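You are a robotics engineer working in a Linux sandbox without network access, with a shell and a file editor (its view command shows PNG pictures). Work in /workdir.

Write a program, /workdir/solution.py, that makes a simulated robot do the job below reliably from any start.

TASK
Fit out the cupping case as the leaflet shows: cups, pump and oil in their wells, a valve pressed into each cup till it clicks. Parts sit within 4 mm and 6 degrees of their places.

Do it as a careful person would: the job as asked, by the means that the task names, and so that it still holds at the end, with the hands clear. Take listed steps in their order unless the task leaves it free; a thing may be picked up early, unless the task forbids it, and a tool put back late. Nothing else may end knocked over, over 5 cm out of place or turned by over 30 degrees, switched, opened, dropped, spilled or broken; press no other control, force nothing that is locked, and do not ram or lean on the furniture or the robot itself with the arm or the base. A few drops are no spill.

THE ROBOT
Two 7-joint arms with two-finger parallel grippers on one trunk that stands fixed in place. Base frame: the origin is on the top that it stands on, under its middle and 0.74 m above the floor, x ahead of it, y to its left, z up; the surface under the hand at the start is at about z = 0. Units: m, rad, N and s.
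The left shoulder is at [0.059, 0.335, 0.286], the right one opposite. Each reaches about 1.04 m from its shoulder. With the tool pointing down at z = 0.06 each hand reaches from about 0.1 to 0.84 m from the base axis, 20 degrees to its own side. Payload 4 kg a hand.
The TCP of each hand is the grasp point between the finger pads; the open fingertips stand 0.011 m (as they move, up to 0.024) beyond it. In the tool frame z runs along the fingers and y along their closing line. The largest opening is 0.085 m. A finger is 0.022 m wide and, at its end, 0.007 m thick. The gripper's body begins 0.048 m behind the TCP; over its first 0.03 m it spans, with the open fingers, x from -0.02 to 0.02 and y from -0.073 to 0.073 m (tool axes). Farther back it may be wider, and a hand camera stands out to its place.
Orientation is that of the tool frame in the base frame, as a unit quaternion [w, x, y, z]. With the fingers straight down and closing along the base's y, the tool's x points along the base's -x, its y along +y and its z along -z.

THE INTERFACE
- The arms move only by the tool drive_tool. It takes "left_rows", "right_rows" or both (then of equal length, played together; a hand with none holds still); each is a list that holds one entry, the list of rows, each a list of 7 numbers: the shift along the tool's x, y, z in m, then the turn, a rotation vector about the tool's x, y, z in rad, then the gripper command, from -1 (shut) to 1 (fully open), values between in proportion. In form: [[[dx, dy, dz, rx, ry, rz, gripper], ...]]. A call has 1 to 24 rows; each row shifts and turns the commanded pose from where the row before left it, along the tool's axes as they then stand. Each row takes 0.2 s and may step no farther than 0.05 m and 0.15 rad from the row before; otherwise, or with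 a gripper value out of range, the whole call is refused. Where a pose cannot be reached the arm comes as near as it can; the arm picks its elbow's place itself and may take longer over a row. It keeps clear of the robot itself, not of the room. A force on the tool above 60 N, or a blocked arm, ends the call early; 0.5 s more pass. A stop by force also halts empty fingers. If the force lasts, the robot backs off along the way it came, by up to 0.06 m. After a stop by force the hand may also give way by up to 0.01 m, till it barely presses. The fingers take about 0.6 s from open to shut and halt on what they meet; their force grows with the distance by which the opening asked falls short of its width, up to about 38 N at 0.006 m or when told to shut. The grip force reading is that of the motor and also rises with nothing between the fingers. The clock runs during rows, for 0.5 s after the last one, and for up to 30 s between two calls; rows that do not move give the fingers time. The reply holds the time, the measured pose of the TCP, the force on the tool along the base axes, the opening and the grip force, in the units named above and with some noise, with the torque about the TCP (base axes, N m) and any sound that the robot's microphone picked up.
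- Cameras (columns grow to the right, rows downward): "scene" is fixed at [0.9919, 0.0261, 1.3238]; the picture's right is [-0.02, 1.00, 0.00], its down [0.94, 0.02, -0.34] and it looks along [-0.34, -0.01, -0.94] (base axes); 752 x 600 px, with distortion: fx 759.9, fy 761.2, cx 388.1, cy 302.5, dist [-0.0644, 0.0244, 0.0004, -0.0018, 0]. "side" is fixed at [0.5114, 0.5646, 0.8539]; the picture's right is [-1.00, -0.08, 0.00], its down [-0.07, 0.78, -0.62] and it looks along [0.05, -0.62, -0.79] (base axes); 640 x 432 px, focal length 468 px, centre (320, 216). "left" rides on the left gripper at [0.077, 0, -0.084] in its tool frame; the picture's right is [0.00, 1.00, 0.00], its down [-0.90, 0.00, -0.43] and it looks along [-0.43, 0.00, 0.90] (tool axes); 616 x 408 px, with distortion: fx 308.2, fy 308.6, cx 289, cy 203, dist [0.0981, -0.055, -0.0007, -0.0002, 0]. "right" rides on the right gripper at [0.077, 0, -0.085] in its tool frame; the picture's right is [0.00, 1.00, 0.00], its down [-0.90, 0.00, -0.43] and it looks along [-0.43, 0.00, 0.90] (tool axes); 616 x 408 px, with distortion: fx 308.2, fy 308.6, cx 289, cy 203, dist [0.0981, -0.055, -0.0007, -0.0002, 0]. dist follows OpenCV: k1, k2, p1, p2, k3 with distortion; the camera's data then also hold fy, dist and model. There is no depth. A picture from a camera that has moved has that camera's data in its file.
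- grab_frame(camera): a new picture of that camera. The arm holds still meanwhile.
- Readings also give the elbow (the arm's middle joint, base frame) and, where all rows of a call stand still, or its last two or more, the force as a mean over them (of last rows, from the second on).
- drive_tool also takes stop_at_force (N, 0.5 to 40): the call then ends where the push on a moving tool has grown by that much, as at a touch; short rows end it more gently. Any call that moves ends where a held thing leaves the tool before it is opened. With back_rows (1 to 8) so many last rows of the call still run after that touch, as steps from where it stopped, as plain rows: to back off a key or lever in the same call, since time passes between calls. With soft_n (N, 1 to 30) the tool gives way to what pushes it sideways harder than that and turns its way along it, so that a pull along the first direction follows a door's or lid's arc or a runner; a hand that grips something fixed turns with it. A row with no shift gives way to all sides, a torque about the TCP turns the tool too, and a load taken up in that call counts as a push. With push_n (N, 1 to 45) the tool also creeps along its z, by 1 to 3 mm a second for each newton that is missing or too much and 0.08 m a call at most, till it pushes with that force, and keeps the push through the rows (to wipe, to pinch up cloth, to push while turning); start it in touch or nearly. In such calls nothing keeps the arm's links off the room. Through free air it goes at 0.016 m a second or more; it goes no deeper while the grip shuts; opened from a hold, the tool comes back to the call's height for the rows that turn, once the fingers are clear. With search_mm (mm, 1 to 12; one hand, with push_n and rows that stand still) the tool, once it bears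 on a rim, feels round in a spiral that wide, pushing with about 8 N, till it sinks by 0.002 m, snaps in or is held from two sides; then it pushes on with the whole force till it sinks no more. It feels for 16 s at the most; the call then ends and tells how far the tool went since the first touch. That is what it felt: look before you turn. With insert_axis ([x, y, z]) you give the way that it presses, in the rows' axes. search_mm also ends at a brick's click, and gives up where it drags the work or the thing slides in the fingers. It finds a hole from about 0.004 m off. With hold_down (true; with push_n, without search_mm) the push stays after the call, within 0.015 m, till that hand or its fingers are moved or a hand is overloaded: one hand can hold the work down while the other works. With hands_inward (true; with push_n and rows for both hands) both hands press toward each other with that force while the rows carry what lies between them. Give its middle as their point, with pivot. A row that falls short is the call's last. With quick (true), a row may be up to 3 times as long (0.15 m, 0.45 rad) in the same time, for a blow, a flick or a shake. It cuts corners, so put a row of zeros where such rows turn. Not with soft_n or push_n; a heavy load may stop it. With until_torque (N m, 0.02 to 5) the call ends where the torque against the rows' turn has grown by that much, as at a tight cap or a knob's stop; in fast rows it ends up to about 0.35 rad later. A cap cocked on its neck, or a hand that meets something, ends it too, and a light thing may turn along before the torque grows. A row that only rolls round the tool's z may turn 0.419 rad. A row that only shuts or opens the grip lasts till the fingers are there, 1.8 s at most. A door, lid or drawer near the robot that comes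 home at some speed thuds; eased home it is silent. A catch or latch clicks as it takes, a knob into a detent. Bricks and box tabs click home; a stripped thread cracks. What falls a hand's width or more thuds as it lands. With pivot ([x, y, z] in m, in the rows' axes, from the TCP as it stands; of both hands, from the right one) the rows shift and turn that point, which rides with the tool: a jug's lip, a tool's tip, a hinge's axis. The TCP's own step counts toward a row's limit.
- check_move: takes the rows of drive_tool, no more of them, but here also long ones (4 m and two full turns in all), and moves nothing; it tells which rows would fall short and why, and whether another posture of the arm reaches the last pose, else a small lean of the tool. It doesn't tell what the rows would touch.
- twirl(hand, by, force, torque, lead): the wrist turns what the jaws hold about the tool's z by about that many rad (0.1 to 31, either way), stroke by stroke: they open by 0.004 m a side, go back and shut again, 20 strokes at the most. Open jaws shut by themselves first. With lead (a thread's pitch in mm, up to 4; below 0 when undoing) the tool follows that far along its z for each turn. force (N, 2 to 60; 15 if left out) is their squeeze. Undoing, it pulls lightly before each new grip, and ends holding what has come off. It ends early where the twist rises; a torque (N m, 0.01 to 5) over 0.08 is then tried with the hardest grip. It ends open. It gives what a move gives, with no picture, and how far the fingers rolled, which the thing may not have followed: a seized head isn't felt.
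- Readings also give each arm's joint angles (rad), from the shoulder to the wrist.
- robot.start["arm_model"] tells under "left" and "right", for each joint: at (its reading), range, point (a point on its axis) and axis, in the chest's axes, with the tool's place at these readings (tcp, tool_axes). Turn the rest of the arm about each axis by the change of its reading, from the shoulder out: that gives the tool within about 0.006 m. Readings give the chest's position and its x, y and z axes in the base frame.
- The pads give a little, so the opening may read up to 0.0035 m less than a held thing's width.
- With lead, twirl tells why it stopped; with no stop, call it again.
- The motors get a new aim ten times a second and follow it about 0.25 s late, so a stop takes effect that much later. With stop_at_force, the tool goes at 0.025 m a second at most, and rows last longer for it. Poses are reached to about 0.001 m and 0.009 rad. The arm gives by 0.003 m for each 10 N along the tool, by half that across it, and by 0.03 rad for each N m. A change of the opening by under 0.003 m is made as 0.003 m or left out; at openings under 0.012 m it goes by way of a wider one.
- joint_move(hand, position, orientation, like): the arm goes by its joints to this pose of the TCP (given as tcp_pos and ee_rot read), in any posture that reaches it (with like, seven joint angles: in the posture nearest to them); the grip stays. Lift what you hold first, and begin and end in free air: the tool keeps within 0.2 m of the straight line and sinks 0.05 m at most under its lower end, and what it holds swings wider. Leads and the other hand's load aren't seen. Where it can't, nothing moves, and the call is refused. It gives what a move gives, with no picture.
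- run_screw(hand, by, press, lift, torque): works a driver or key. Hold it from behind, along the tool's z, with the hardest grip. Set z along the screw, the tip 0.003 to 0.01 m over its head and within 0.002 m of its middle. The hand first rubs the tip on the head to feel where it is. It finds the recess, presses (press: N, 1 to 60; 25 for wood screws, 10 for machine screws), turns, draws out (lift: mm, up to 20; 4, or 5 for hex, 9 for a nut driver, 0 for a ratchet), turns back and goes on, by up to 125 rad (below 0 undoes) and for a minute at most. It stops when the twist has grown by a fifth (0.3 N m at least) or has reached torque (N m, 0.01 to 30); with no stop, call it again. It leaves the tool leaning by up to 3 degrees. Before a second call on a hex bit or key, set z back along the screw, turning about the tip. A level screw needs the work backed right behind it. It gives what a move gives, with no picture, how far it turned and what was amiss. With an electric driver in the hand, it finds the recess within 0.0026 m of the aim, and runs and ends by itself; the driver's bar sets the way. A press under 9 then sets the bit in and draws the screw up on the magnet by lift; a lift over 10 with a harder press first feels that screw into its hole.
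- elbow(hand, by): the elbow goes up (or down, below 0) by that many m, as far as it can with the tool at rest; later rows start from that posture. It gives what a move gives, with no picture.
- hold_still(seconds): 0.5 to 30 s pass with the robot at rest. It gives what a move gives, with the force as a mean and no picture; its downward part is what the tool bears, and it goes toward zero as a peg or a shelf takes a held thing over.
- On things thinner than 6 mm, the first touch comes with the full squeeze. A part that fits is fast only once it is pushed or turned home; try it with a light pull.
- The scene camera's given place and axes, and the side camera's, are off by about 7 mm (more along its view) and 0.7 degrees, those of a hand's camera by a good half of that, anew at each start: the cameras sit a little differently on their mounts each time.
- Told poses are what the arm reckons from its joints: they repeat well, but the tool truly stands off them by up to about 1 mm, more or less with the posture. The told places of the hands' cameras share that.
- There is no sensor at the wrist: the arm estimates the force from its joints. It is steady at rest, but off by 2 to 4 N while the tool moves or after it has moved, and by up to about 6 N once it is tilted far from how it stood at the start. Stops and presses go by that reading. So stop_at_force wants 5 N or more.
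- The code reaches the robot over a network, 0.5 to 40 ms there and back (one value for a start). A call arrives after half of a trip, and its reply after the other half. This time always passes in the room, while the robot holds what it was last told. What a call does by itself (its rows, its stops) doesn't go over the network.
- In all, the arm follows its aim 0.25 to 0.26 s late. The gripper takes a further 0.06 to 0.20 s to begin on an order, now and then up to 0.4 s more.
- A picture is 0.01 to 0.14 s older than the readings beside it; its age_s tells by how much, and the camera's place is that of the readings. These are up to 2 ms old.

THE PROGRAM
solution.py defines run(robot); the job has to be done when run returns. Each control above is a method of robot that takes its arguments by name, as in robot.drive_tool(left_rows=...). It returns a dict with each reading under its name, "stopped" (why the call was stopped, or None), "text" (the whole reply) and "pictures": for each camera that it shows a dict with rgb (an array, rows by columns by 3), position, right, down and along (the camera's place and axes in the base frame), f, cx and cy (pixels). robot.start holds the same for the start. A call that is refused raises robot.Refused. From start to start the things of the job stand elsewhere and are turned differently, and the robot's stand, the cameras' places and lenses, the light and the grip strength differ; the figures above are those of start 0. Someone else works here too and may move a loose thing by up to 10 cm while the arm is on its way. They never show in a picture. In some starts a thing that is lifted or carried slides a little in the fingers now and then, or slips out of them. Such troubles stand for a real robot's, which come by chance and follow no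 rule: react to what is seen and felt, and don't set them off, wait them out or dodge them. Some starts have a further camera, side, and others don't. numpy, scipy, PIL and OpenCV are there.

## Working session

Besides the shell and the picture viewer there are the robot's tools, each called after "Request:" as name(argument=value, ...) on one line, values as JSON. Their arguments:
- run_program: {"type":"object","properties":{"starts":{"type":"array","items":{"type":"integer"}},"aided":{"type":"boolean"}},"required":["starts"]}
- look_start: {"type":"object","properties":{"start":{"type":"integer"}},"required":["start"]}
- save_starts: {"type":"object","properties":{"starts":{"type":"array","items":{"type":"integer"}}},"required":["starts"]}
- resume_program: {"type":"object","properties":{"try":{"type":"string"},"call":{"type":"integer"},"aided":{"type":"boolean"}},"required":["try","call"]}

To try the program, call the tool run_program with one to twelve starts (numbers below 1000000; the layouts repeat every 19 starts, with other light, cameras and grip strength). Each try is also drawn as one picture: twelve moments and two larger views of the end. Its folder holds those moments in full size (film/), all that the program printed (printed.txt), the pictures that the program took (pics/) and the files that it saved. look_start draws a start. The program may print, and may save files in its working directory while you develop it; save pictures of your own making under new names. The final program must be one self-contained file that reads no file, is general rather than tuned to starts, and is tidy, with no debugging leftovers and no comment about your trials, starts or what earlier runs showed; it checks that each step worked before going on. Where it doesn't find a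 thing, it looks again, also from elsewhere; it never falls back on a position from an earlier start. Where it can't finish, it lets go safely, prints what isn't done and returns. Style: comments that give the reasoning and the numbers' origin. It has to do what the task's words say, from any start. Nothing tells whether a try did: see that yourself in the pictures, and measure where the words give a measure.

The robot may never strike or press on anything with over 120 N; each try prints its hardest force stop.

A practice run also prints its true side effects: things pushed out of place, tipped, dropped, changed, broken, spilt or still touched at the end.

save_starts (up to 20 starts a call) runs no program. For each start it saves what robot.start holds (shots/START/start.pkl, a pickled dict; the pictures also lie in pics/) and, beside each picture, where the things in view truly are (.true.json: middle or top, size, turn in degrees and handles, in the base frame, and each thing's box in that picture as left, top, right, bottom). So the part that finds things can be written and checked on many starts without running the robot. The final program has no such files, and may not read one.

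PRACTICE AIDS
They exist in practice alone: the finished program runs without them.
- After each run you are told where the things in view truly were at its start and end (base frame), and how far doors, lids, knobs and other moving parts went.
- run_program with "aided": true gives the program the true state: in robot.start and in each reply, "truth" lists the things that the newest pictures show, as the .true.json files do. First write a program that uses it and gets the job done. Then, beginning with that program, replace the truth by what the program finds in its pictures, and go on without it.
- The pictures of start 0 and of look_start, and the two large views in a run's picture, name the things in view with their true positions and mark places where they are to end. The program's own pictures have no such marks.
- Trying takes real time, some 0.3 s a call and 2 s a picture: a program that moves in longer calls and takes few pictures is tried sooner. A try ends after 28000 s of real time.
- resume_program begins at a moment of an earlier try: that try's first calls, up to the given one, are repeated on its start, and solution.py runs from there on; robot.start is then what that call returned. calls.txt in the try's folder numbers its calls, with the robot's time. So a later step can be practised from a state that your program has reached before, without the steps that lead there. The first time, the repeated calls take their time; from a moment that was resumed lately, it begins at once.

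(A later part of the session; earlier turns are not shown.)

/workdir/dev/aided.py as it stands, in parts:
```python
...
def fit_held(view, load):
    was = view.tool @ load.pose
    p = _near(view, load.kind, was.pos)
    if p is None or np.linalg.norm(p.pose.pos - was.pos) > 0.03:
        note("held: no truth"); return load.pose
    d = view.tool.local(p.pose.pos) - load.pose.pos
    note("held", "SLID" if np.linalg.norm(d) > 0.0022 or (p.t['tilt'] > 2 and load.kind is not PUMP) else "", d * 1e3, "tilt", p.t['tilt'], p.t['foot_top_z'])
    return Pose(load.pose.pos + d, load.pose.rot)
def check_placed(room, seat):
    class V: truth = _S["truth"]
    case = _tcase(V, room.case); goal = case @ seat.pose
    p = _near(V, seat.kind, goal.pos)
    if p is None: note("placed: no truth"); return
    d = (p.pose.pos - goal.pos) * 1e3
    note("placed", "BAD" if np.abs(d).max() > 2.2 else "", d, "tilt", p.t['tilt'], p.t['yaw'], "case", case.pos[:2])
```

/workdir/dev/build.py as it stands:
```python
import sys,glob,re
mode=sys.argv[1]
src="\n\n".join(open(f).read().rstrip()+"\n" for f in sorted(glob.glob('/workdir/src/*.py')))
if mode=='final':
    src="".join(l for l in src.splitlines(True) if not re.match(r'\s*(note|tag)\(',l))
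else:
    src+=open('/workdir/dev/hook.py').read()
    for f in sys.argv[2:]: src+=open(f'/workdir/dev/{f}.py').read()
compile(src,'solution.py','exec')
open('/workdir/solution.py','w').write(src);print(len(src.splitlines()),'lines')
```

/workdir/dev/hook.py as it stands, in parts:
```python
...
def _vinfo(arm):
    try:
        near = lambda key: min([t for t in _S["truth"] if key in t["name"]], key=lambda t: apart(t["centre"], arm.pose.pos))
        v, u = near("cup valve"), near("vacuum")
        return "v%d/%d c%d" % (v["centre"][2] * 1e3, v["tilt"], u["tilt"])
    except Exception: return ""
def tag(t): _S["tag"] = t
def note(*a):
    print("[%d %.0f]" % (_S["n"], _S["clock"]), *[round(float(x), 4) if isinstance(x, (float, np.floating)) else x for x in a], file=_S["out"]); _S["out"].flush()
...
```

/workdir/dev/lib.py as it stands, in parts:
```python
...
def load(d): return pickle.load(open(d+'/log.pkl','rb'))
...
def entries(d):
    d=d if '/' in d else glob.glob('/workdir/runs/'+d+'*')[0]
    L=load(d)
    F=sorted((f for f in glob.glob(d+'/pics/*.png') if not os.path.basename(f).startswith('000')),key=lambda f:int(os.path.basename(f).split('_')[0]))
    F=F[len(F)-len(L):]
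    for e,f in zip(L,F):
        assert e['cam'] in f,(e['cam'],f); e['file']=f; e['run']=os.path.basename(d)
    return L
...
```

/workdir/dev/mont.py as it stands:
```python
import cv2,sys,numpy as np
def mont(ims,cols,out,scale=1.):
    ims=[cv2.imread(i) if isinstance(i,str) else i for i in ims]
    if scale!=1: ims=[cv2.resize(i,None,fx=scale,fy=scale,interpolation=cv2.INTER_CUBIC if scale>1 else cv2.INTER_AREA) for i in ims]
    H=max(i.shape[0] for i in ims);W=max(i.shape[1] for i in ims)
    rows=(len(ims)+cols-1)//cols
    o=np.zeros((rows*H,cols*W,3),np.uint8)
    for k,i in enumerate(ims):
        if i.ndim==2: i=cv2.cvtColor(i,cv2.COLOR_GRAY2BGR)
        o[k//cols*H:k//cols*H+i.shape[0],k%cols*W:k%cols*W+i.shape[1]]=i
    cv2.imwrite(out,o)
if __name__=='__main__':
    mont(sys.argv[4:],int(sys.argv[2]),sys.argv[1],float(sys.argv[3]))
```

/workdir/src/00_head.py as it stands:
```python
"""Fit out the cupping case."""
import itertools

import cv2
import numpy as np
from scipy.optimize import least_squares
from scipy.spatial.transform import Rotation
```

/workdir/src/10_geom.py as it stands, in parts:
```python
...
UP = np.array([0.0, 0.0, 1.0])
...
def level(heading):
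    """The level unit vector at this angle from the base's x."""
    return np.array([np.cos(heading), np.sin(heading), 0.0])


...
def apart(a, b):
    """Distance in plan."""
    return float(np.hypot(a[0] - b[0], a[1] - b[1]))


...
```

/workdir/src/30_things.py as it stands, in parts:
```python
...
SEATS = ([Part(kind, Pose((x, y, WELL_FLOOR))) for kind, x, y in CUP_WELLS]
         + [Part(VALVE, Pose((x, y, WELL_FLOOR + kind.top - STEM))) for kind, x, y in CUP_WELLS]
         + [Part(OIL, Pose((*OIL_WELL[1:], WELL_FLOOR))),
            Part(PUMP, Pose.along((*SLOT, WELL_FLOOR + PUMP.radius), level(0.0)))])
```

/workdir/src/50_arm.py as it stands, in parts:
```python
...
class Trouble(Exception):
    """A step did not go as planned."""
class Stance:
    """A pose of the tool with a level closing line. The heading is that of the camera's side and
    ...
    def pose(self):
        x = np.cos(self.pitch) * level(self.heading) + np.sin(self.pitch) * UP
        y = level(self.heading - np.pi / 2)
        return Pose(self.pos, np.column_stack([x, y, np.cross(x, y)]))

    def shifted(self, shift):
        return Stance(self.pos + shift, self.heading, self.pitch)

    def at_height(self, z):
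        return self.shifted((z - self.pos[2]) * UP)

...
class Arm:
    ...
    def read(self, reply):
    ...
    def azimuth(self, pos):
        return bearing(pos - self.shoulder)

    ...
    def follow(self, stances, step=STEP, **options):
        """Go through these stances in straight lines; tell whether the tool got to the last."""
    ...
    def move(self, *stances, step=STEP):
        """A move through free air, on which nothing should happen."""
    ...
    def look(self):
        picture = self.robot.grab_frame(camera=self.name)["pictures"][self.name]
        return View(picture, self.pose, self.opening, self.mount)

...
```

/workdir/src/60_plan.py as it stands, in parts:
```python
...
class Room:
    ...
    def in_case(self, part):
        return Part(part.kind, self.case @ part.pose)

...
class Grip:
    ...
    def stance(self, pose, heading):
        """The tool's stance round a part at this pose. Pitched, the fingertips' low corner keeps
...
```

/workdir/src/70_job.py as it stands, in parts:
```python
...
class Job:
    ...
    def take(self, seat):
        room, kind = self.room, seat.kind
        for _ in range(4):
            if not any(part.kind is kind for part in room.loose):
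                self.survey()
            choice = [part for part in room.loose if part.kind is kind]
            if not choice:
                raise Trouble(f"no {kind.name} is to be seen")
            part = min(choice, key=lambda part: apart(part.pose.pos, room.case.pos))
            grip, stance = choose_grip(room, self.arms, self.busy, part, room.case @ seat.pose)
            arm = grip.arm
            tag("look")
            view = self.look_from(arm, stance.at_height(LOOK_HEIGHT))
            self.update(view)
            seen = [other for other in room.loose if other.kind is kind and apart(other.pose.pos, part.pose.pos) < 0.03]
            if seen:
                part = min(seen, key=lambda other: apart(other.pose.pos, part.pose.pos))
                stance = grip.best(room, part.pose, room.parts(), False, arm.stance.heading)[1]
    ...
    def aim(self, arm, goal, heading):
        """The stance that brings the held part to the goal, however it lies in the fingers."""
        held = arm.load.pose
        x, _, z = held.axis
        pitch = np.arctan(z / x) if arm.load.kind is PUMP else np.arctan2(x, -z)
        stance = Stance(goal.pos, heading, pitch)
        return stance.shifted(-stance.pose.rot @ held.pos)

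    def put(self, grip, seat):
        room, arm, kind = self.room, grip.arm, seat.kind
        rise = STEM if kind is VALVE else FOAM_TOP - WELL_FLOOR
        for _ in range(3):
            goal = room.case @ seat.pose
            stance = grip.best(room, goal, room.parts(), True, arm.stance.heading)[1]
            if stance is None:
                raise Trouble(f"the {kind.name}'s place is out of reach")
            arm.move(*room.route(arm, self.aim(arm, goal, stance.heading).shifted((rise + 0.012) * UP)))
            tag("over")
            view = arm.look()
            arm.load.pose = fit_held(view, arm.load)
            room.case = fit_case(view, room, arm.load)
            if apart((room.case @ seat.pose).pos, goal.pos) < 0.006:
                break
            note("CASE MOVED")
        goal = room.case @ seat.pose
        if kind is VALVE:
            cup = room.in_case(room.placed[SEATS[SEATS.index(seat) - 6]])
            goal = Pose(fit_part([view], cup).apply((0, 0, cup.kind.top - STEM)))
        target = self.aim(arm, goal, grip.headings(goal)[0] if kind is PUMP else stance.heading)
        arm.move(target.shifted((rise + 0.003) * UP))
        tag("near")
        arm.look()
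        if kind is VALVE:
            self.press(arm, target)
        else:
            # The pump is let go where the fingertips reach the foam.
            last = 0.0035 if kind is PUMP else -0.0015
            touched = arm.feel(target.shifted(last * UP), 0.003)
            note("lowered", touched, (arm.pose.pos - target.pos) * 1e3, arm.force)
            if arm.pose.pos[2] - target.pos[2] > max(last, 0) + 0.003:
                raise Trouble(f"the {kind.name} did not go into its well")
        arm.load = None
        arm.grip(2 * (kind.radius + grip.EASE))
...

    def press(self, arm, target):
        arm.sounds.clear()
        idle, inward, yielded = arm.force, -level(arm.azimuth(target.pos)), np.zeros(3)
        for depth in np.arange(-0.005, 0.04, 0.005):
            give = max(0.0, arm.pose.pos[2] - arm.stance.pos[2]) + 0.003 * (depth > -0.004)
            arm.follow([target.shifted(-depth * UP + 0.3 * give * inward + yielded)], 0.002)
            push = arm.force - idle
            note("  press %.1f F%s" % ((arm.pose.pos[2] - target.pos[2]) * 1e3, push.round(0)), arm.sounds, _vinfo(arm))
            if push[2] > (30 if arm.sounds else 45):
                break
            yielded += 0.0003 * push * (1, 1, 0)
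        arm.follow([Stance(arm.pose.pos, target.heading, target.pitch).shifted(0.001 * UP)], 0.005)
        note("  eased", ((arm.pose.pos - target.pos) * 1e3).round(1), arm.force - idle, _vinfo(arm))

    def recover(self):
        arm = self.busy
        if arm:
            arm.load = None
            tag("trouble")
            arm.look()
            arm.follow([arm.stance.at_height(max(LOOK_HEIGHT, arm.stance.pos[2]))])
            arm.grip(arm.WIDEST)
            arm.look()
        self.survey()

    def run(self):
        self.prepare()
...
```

```bash
cd /workdir; python3 - <<'E'
def sub(f,a,b):
    s=open(f).read(); assert a in s,(f,a); open(f,'w').write(s.replace(a,b))
sub('src/00_head.py','import least_squares','import least_squares, linear_sum_assignment')
open('src/60_plan.py','a').write('''

def choose_part(room, arms, seat):
    """The loose part for a seat. Parts and seats of a kind are paired so that each pair lies
    within one arm's easy reach."""
    def strain(arm, pos):
        return arm.strain(Stance(pos, arm.azimuth(pos)).at_height(0.1))

    parts = [part for part in room.loose if part.kind is seat.kind]
    later = [other for other in SEATS[SEATS.index(seat):] if other.kind is seat.kind and other not in room.placed]
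    costs = [[min(9, *(strain(arm, part.pose.pos) + strain(arm, room.in_case(other).pose.pos) for arm in arms))
              for part in parts] for other in later[:len(parts)]]
    return parts[linear_sum_assignment(costs)[1][0]]
''')
sub('src/70_job.py','''            choice = [part for part in room.loose if part.kind is kind]
            if not choice:
                raise Trouble(f"no {kind.name} is to be seen")
            part = min(choice, key=lambda part: apart(part.pose.pos, room.case.pos))
''','''            if not any(part.kind is kind for part in room.loose):
                raise Trouble(f"no {kind.name} is to be seen")
            part = choose_part(room, self.arms, seat)
''')
s=open('src/70_job.py').read()
a=s.index('    def press(self'); b=s.index('    def recover')
s=s[:a]+'''    def press(self, arm, target):
        """Push a valve down its cup's neck; tell whether it clicked.

        The arm gives 0.7 mm for each newton, and outward by 0.3 of that, so the aim leads it
        inward; it also yields to side forces. The click comes at 10 to 30 N and may leave the
        valve askew; a push of 30 N with the fingertips on its shoulder then sets it straight.
        """
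        arm.sounds.clear()
        idle, inward, yielded = arm.force, -level(arm.azimuth(target.pos)), np.zeros(3)
        touch = None
        for depth in np.arange(-0.005, 0.046, 0.005):
            give = max(0.0, arm.pose.pos[2] - arm.stance.pos[2]) + 0.003 * (depth > -0.004)
            arm.follow([target.shifted(-depth * UP + 0.3 * give * inward + yielded)], 0.0025)
            push, height = arm.force - idle, arm.pose.pos[2] - target.pos[2]
            note("  press %.1f F%s" % (height * 1e3, push.round(0)), arm.sounds, _vinfo(arm))
            if touch is None and push[2] > 2.5:
                touch = push[2], height
            # A stem in the neck sinks by at least 0.15 mm a newton, one on the rim not at all.
            on_rim = touch and push[2] > touch[0] + 11 and touch[1] - height < 0.0007
            if push[2] > 30 if arm.sounds else push[2] > 46 or on_rim:
                break
            yielded += 0.0003 * push * (1, 1, 0)
        arm.follow([Stance(arm.pose.pos, target.heading, target.pitch).shifted(0.001 * UP)], 0.008)
        return bool(arm.sounds)

'''+s[b:]
open('src/70_job.py','w').write(s)
sub('src/70_job.py','''            self.press(arm, target)
''','''            for _ in range(3):
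                if self.press(arm, target):
                    break
                note("NO CLICK")
                arm.move(target.shifted((rise + 0.012) * UP), step=0.01)
                tag("over")
                arm.load.pose = fit_held(arm.look(), arm.load)
                target = self.aim(arm, goal, stance.heading)
                arm.move(target.shifted((rise + 0.003) * UP))
''')
# the dev log should also show when the opening says the load is gone, and where things end up
sub('dev/aided.py','''    note("placed",''','''    note("placed",''')
E
python3 dev/build.py dev aided
```

```text
1100 lines
```

Request:
run_program(starts=[1,2,5,10], aided=true)

```text
start 1: the program ran to its end; ended at 394 s after 332 calls; force stops 0; side effects: none; picture: runs/014_start1/film.png
truly, at the start (base frame, m): cupping case middle [0.447, -0.058, 0.011], turned -43.0 degrees; large vacuum cup middle [0.538, -0.329, 0.029], turned -46.0 degrees; large vacuum cup middle [0.791, -0.206, 0.033], turned 140.0 degrees; medium vacuum cup middle [0.687, -0.328, 0.033], turned 140.0 degrees; medium vacuum cup middle [0.678, -0.215, 0.033], turned 140.0 degrees; small vacuum cup middle [0.739, -0.267, 0.033], turned 140.0 degrees; small vacuum cup middle [0.73, -0.154, 0.033], turned 140.0 degrees; hand pump middle [0.216, 0.154, 0.017], turned -128.0 degrees; glide oil bottle middle [0.251, 0.065, 0.042], turned -41.0 degrees; cup valve middle [0.376, 0.221, 0.018], turned 142.0 degrees; cup valve middle [0.348, 0.186, 0.018], turned 142.0 degrees; cup valve middle [0.337, 0.252, 0.018], turned 142.0 degrees; cup valve middle [0.309, 0.217, 0.018], turned 142.0 degrees; cup valve middle [0.298, 0.283, 0.018], turned 142.0 degrees; cup valve middle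 [0.27, 0.248, 0.018], turned 142.0 degrees; leaflet middle [0.253, -0.222, 0.133], turned 138.0 degrees
truly, at the end (base frame, m): cupping case middle [0.447, -0.058, 0.011], turned -43.0 degrees; large vacuum cup middle [0.423, 0.054, 0.038], turned 1.0 degrees; large vacuum cup middle [0.373, 0.001, 0.038], turned 131.0 degrees; medium vacuum cup middle [0.43, -0.053, 0.038], turned -149.0 degrees; medium vacuum cup middle [0.48, 0.001, 0.038], turned 145.0 degrees; small vacuum cup middle [0.533, -0.048, 0.038], turned 131.0 degrees; small vacuum cup middle [0.481, -0.103, 0.038], turned 119.0 degrees; hand pump middle [0.379, -0.094, 0.022], turned -43.0 degrees; glide oil bottle middle [0.549, -0.113, 0.047], turned -70.0 degrees; cup valve middle [0.423, 0.054, 0.073], turned 140.0 degrees; cup valve middle [0.373, 0.001, 0.073], turned 139.0 degrees; cup valve middle [0.48, 0.001, 0.073], turned 139.0 degrees; cup valve middle [0.43, -0.053, 0.073], turned 147.0 degrees; cup valve middle [0.481, -0.103, 0.073], turned 146.0 degrees; cup valve middle [0.533, -0.048, 0.073], turned 137.0 degrees

start 2: the program ran to its end; ended at 411 s after 338 calls; force stops 0; side effects: none; picture: runs/014_start2/film.png
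truly, at the start (base frame, m): cupping case middle [0.473, -0.087, 0.011], turned 87.0 degrees; large vacuum cup middle [0.405, -0.37, 0.033], turned 61.0 degrees; large vacuum cup middle [0.574, -0.462, 0.033], turned 83.0 degrees; medium vacuum cup middle [0.415, -0.443, 0.033], turned 83.0 degrees; medium vacuum cup middle [0.504, -0.373, 0.033], turned 83.0 degrees; small vacuum cup middle [0.495, -0.452, 0.033], turned 83.0 degrees; small vacuum cup middle [0.584, -0.383, 0.033], turned 83.0 degrees; hand pump middle [0.414, 0.218, 0.017], turned -170.0 degrees; glide oil bottle middle [0.421, 0.166, 0.042], turned 81.0 degrees; cup valve middle [0.578, 0.161, 0.018], turned 100.0 degrees; cup valve middle [0.534, 0.154, 0.018], turned 100.0 degrees; cup valve middle [0.57, 0.21, 0.018], turned 100.0 degrees; cup valve middle [0.525, 0.203, 0.018], turned 100.0 degrees; cup valve middle [0.561, 0.26, 0.018], turned 100.0 degrees; cup valve middle [0.517, 0.252, 0.018], turned 100.0 degrees; valve tray middle [0.471, 0.194, 0.007], turned 100.0 degrees
truly, at the end (base frame, m): cupping case middle [0.473, -0.087, 0.011], turned 87.0 degrees; large vacuum cup middle [0.402, -0.177, 0.038], turned 80.0 degrees; large vacuum cup middle [0.476, -0.18, 0.038], turned 106.0 degrees; medium vacuum cup middle [0.406, -0.099, 0.038], turned 101.0 degrees; medium vacuum cup middle [0.482, -0.102, 0.038], turned 95.0 degrees; small vacuum cup middle [0.409, -0.026, 0.038], turned 117.0 degrees; small vacuum cup middle [0.483, -0.03, 0.038], turned 112.0 degrees; hand pump middle [0.545, -0.115, 0.022], turned 87.0 degrees; glide oil bottle middle [0.451, 0.026, 0.047], turned 78.0 degrees; cup valve middle [0.402, -0.177, 0.073], turned 96.0 degrees; cup valve middle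 [0.476, -0.18, 0.073], turned 104.0 degrees; cup valve middle [0.406, -0.099, 0.073], turned 97.0 degrees; cup valve middle [0.482, -0.102, 0.073], turned 104.0 degrees; cup valve middle [0.409, -0.026, 0.073], turned 96.0 degrees; cup valve middle [0.483, -0.03, 0.073], turned 103.0 degrees; cup tray middle [0.5, -0.413, 0.006], turned 83.0 degrees

start 5: the program ran to its end; ended at 390 s after 331 calls; force stops 0; side effects: none; picture: runs/014_start5/film.png
truly, at the start (base frame, m): cupping case middle [0.409, -0.015, 0.011], turned -115.0 degrees; large vacuum cup middle [0.526, -0.222, 0.033], turned 136.0 degrees; large vacuum cup middle [0.695, -0.163, 0.033], turned 136.0 degrees; medium vacuum cup middle [0.583, -0.278, 0.033], turned 136.0 degrees; medium vacuum cup middle [0.582, -0.164, 0.033], turned 136.0 degrees; small vacuum cup middle [0.639, -0.22, 0.033], turned 136.0 degrees; small vacuum cup middle [0.637, -0.107, 0.033], turned 136.0 degrees; hand pump middle [0.149, 0.173, 0.017], turned -138.0 degrees; glide oil bottle middle [0.138, 0.082, 0.042], turned -136.0 degrees; cup valve middle [0.318, 0.211, 0.018], turned 132.0 degrees; cup valve middle [0.284, 0.182, 0.018], turned 132.0 degrees; cup valve middle [0.285, 0.249, 0.018], turned 132.0 degrees; cup valve middle [0.251, 0.219, 0.018], turned 132.0 degrees; cup valve middle [0.251, 0.286, 0.018], turned 132.0 degrees; cup valve middle [0.218, 0.256, 0.018], turned 132.0 degrees; cup tray middle [0.61, -0.192, 0.006], turned 136.0 degrees
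truly, at the end (base frame, m): cupping case middle [0.409, -0.015, 0.011], turned -115.0 degrees; large vacuum cup middle [0.508, 0.042, 0.038], turned 140.0 degrees; large vacuum cup middle [0.442, 0.073, 0.038], turned 133.0 degrees; medium vacuum cup middle [0.477, -0.028, 0.038], turned 167.0 degrees; medium vacuum cup middle [0.409, 0.003, 0.038], turned 161.0 degrees; small vacuum cup middle [0.446, -0.094, 0.038], turned -149.0 degrees; small vacuum cup middle [0.378, -0.063, 0.038], turned -159.0 degrees; hand pump middle [0.351, 0.039, 0.022], turned -115.0 degrees; glide oil bottle middle [0.389, -0.129, 0.047], turned -94.0 degrees; cup valve middle [0.508, 0.042, 0.073], turned 130.0 degrees; cup valve middle [0.442, 0.073, 0.073], turned 134.0 degrees; cup valve middle [0.446, -0.094, 0.073], turned 128.0 degrees; cup valve middle [0.477, -0.028, 0.073], turned 132.0 degrees; cup valve middle [0.378, -0.063, 0.073], turned 134.0 degrees; cup valve middle [0.409, 0.003, 0.073], turned 134.0 degrees

start 10: the program ran to its end; ended at 395 s after 338 calls; force stops 0; side effects: none; picture: runs/014_start10/film.png
truly, at the start (base frame, m): cupping case middle [0.486, -0.12, 0.011], turned 168.0 degrees; large vacuum cup middle [0.406, -0.36, 0.033], turned 87.0 degrees; large vacuum cup middle [0.562, -0.447, 0.033], turned 87.0 degrees; medium vacuum cup middle [0.402, -0.44, 0.033], turned 87.0 degrees; medium vacuum cup middle [0.486, -0.364, 0.033], turned 87.0 degrees; small vacuum cup middle [0.482, -0.444, 0.033], turned 87.0 degrees; small vacuum cup middle [0.566, -0.368, 0.033], turned 87.0 degrees; hand pump middle [0.421, 0.202, 0.017], turned 171.0 degrees; glide oil bottle middle [0.399, 0.161, 0.042], turned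 96.0 degrees; cup valve middle [0.558, 0.095, 0.018], turned 81.0 degrees; cup valve middle [0.513, 0.102, 0.018], turned 81.0 degrees; cup valve middle [0.566, 0.144, 0.018], turned 81.0 degrees; cup valve middle [0.521, 0.152, 0.018], turned 81.0 degrees; cup valve middle [0.574, 0.193, 0.018], turned 81.0 degrees; cup valve middle [0.53, 0.201, 0.018], turned 81.0 degrees; valve tray middle [0.467, 0.161, 0.007], turned 81.0 degrees
truly, at the end (base frame, m): cupping case middle [0.486, -0.12, 0.011], turned 168.0 degrees; large vacuum cup middle [0.564, -0.205, 0.038], turned 83.0 degrees; large vacuum cup middle [0.58, -0.132, 0.038], turned 88.0 degrees; medium vacuum cup middle [0.487, -0.189, 0.038], turned 101.0 degrees; medium vacuum cup middle [0.502, -0.114, 0.038], turned 95.0 degrees; small vacuum cup middle [0.416, -0.173, 0.038], turned 127.0 degrees; small vacuum cup middle [0.434, -0.1, 0.038], turned 112.0 degrees; hand pump middle [0.526, -0.054, 0.022], turned 169.0 degrees; glide oil bottle middle [0.371, -0.126, 0.047], turned 170.0 degrees; cup valve middle [0.58, -0.132, 0.073], turned 84.0 degrees; cup valve middle [0.564, -0.205, 0.073], turned 86.0 degrees; cup valve middle [0.502, -0.114, 0.073], turned 78.0 degrees; cup valve middle [0.487, -0.189, 0.073], turned 76.0 degrees; cup valve middle [0.416, -0.173, 0.073], turned 75.0 degrees; cup valve middle [0.434, -0.1, 0.073], turned 81.0 degrees; cup tray middle [0.484, -0.404, 0.006], turned 87.0 degrees
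```

```bash
cd /workdir; cat > dev/sum.py <<'E'
import sys,glob,re
for d in sorted(glob.glob('/workdir/runs/'+sys.argv[1]+'*')):
    T=open(d+'/out.txt').read().splitlines()
    tilts=[re.search(r'tilt (\d+)',l).group(1) for l in T if 'placed' in l and 'tilt' in l]
    print(d.split('/')[-1],T[-1],'tilts',' '.join(tilts))
    for l in T:
        if re.search(r'[A-Z]{3,}|reply|Trace|Error|no truth',l) and 'END' not in l: print('   ',l[:210])
E
python3 dev/sum.py 014
```

```text
014_start1 [332 394] END real 426 s, cpu 7 s tilts 0 0 0 0 0 0 0 0 0 0 0 0 0 8
014_start10 [338 395] END real 444 s, cpu 6 s tilts 0 0 0 0 0 0 0 0 0 0 0 0 0 6
014_start2 [338 411] END real 438 s, cpu 6 s tilts 0 0 0 0 0 0 0 0 0 0 0 0 0 8
    [156 215] held SLID [-0.542  0.066 -0.303] tilt 3 [0.079, 0.106]
    [247 309] placed BAD [ 2.348  1.371 -0.   ] tilt 0 104.0 case [ 0.473 -0.087]
014_start5 [331 390] END real 424 s, cpu 6 s tilts 0 0 0 0 0 0 0 0 0 0 0 0 0 0
```

```bash
cd /workdir; python3 - <<'E'
import pickle,numpy as np
for s in (1,2,5,10):
    C=pickle.load(open(f'runs/014_start{s}/calls.pkl','rb'));print(s);last=None
    for c in C[-24:]:
        r=c['r'];t=[t for t in r.get('truth') or [] if 'pump' in t['name']]
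        n='left' if 'left_rows' in c['k'] else 'right'
        if t:
            x=(t[0]['centre'],t[0]['yaw'],t[0]['tilt'],t[0]['foot_top_z'])
            if x!=last: print('  ',c['n'],r[n+'_tcp_pos'],r[n+'_opening'],r[n+'_force'],*x)
            last=x
print(t[0])
E
tail -8 runs/014_start1/out.txt;  tail -8 runs/014_start2/out.txt
```

```text
1
   298 [0.251, 0.0646, 0.0493] 0.0444 [0.7, -1.3, 2.6] [0.216, 0.154, 0.017] -128.0 6 [0.003, 0.031]
   318 [0.2319, 0.174, 0.037] 0.0255 [0.9, 0.0, -1.1] [0.216, 0.154, 0.017] -128.0 5 [0.003, 0.031]
   320 [0.2313, 0.174, 0.0674] 0.0255 [2.1, 0.2, -0.7] [0.216, 0.154, 0.047] -128.0 5 [0.033, 0.062]
   321 [0.3593, -0.078, 0.0646] 0.0255 [0.5, 0.8, 0.2] [0.378, -0.096, 0.045] -43.0 6 [0.03, 0.059]
   323 [0.3598, -0.0769, 0.056] 0.0255 [2.2, 0.1, 1.0] [0.379, -0.094, 0.036] -43.0 5 [0.021, 0.05]
   325 [0.3601, -0.0765, 0.045] 0.0255 [2.7, -1.2, 0.9] [0.379, -0.094, 0.025] -43.0 5 [0.01, 0.039]
   326 [0.36, -0.0765, 0.0449] 0.0319 [2.6, -1.1, 1.1] [0.379, -0.094, 0.022] -43.0 8 [0.007, 0.037]
2
   304 [0.4198, 0.1665, 0.0496] 0.0445 [-1.1, 0.3, 3.3] [0.414, 0.218, 0.017] -170.0 5 [0.003, 0.031]
   305 [0.4198, 0.1665, 0.0497] 0.0296 [-1.0, 0.3, 3.5] [0.414, 0.218, 0.017] -170.0 6 [0.003, 0.031]
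   324 [0.4386, 0.222, 0.0369] 0.0255 [-0.2, -0.7, 1.8] [0.414, 0.217, 0.017] -170.0 6 [0.003, 0.031]
   326 [0.4387, 0.2219, 0.0672] 0.0255 [-0.1, -0.6, 0.4] [0.414, 0.217, 0.047] -170.0 6 [0.033, 0.061]
   327 [0.5443, -0.1411, 0.065] 0.0255 [0.4, 0.0, 1.2] [0.545, -0.116, 0.045] 87.0 6 [0.031, 0.059]
   329 [0.545, -0.14, 0.0562] 0.0255 [-0.4, -1.2, 2.3] [0.546, -0.115, 0.036] 87.0 6 [0.022, 0.05]
   331 [0.5443, -0.1399, 0.045] 0.0255 [-1.0, -1.0, 3.0] [0.545, -0.115, 0.025] 87.0 6 [0.011, 0.039]
   332 [0.5443, -0.1398, 0.0451] 0.032 [-0.9, -0.9, 3.2] [0.545, -0.115, 0.022] 87.0 8 [0.007, 0.037]
5
   297 [0.1379, 0.0813, 0.0498] 0.0437 [-1.1, -1.4, -1.9] [0.149, 0.172, 0.017] -139.0 5 [0.003, 0.031]
   317 [0.1678, 0.1888, 0.0374] 0.0256 [-0.4, -0.6, 0.2] [0.149, 0.171, 0.017] -139.0 5 [0.003, 0.031]
   319 [0.1685, 0.1886, 0.0678] 0.0256 [0.6, 0.4, -4.6] [0.15, 0.171, 0.047] -139.0 5 [0.033, 0.062]
   320 [0.3641, 0.0612, 0.0662] 0.0256 [-1.6, 1.4, -1.1] [0.354, 0.037, 0.046] -115.0 5 [0.032, 0.06]
   322 [0.3625, 0.0631, 0.0564] 0.0256 [-0.8, -0.9, -1.0] [0.352, 0.039, 0.036] -115.0 5 [0.022, 0.05]
   324 [0.3629, 0.063, 0.0461] 0.0256 [-0.7, 0.5, -0.9] [0.353, 0.039, 0.026] -115.0 5 [0.012, 0.04]
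   325 [0.3629, 0.063, 0.0461] 0.0319 [-0.6, 0.5, -0.4] [0.351, 0.039, 0.022] -115.0 0 [0.009, 0.035]
10
   304 [0.3994, 0.1604, 0.0502] 0.0445 [0.5, 0.4, 0.7] [0.421, 0.202, 0.017] 170.0 6 [0.003, 0.031]
   326 [0.4454, 0.1982, 0.0673] 0.0258 [-0.3, 1.3, 0.2] [0.421, 0.202, 0.047] 170.0 6 [0.033, 0.061]
   327 [0.5507, -0.0582, 0.066] 0.0258 [0.7, 0.8, -1.0] [0.526, -0.053, 0.046] 168.0 5 [0.032, 0.06]
   329 [0.5509, -0.0585, 0.0563] 0.0258 [-0.1, -0.2, 0.9] [0.526, -0.053, 0.036] 168.0 5 [0.022, 0.051]
   331 [0.5509, -0.0581, 0.0454] 0.0258 [-0.1, -0.5, 0.5] [0.526, -0.053, 0.025] 168.0 5 [0.011, 0.04]
   332 [0.5508, -0.0581, 0.0452] 0.032 [-0.1, -0.3, 0.8] [0.527, -0.053, 0.022] 169.0 8 [0.007, 0.037]
   333 [0.5513, -0.0584, 0.1256] 0.032 [-0.7, -0.1, 1.1] [0.527, -0.052, 0.022] 169.0 5 [0.008, 0.036]
   334 [0.5513, -0.0585, 0.1251] 0.0853 [0.0, 0.3, 0.7] [0.527, -0.052, 0.022] 169.0 6 [0.008, 0.036]
   337 [0.4006, 0.5382, 0.3811] 0.0853 [0.5, -0.1, 1.8] [0.526, -0.054, 0.022] 169.0 12 [0.007, 0.038]
{'name': 'hand pump', 'centre': [0.526, -0.054, 0.022], 'size': [0.15, 0.026, 0.026], 'yaw': 169.0, 'tilt': 12, 'foot_top_z': [0.007, 0.038]}
[310 367] == 13 pump
[312 371] grip right 0.0 -0.025 twist -0.3351
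[317 376] tips -4.145
[318 377] gripped 0.0255 22.5
[322 382] held  [-0.343 -0.269 -0.319] tilt 6 [0.03, 0.059]
[325 384] lowered False [0.332 0.422 3.318] [ 2.7 -1.2  0.9]
[329 388] placed  [0.479 0.778 0.   ] tilt 8 -43.0 case [ 0.447 -0.058]
[332 394] END real 426 s, cpu 7 s
[316 381] == 13 pump
[318 385] grip left 0.0 -0.025 twist 0.4515
[323 390] tips -3.345
[324 391] gripped 0.0255 20.1
[328 396] held  [0.821 0.562 0.104] tilt 6 [0.031, 0.059]
[331 398] lowered False [-0.191  0.014  2.996] [-1. -1.  3.]
[335 402] placed  [-0.191  0.818  0.   ] tilt 8 87.0 case [ 0.473 -0.087]
[338 411] END real 438 s, cpu 6 s
```

```bash
cd /workdir; python3 - <<'E'
import sys; sys.path.insert(0,'dev')
from lib import *
ims=[]
for r in ('014_start1','014_start2'):
    L=entries('runs/'+r)
    ims+=[e['file'] for e in L[-7:-1]]
mont(ims,3,'v/a.png')
E
```

```text
(no output)
```

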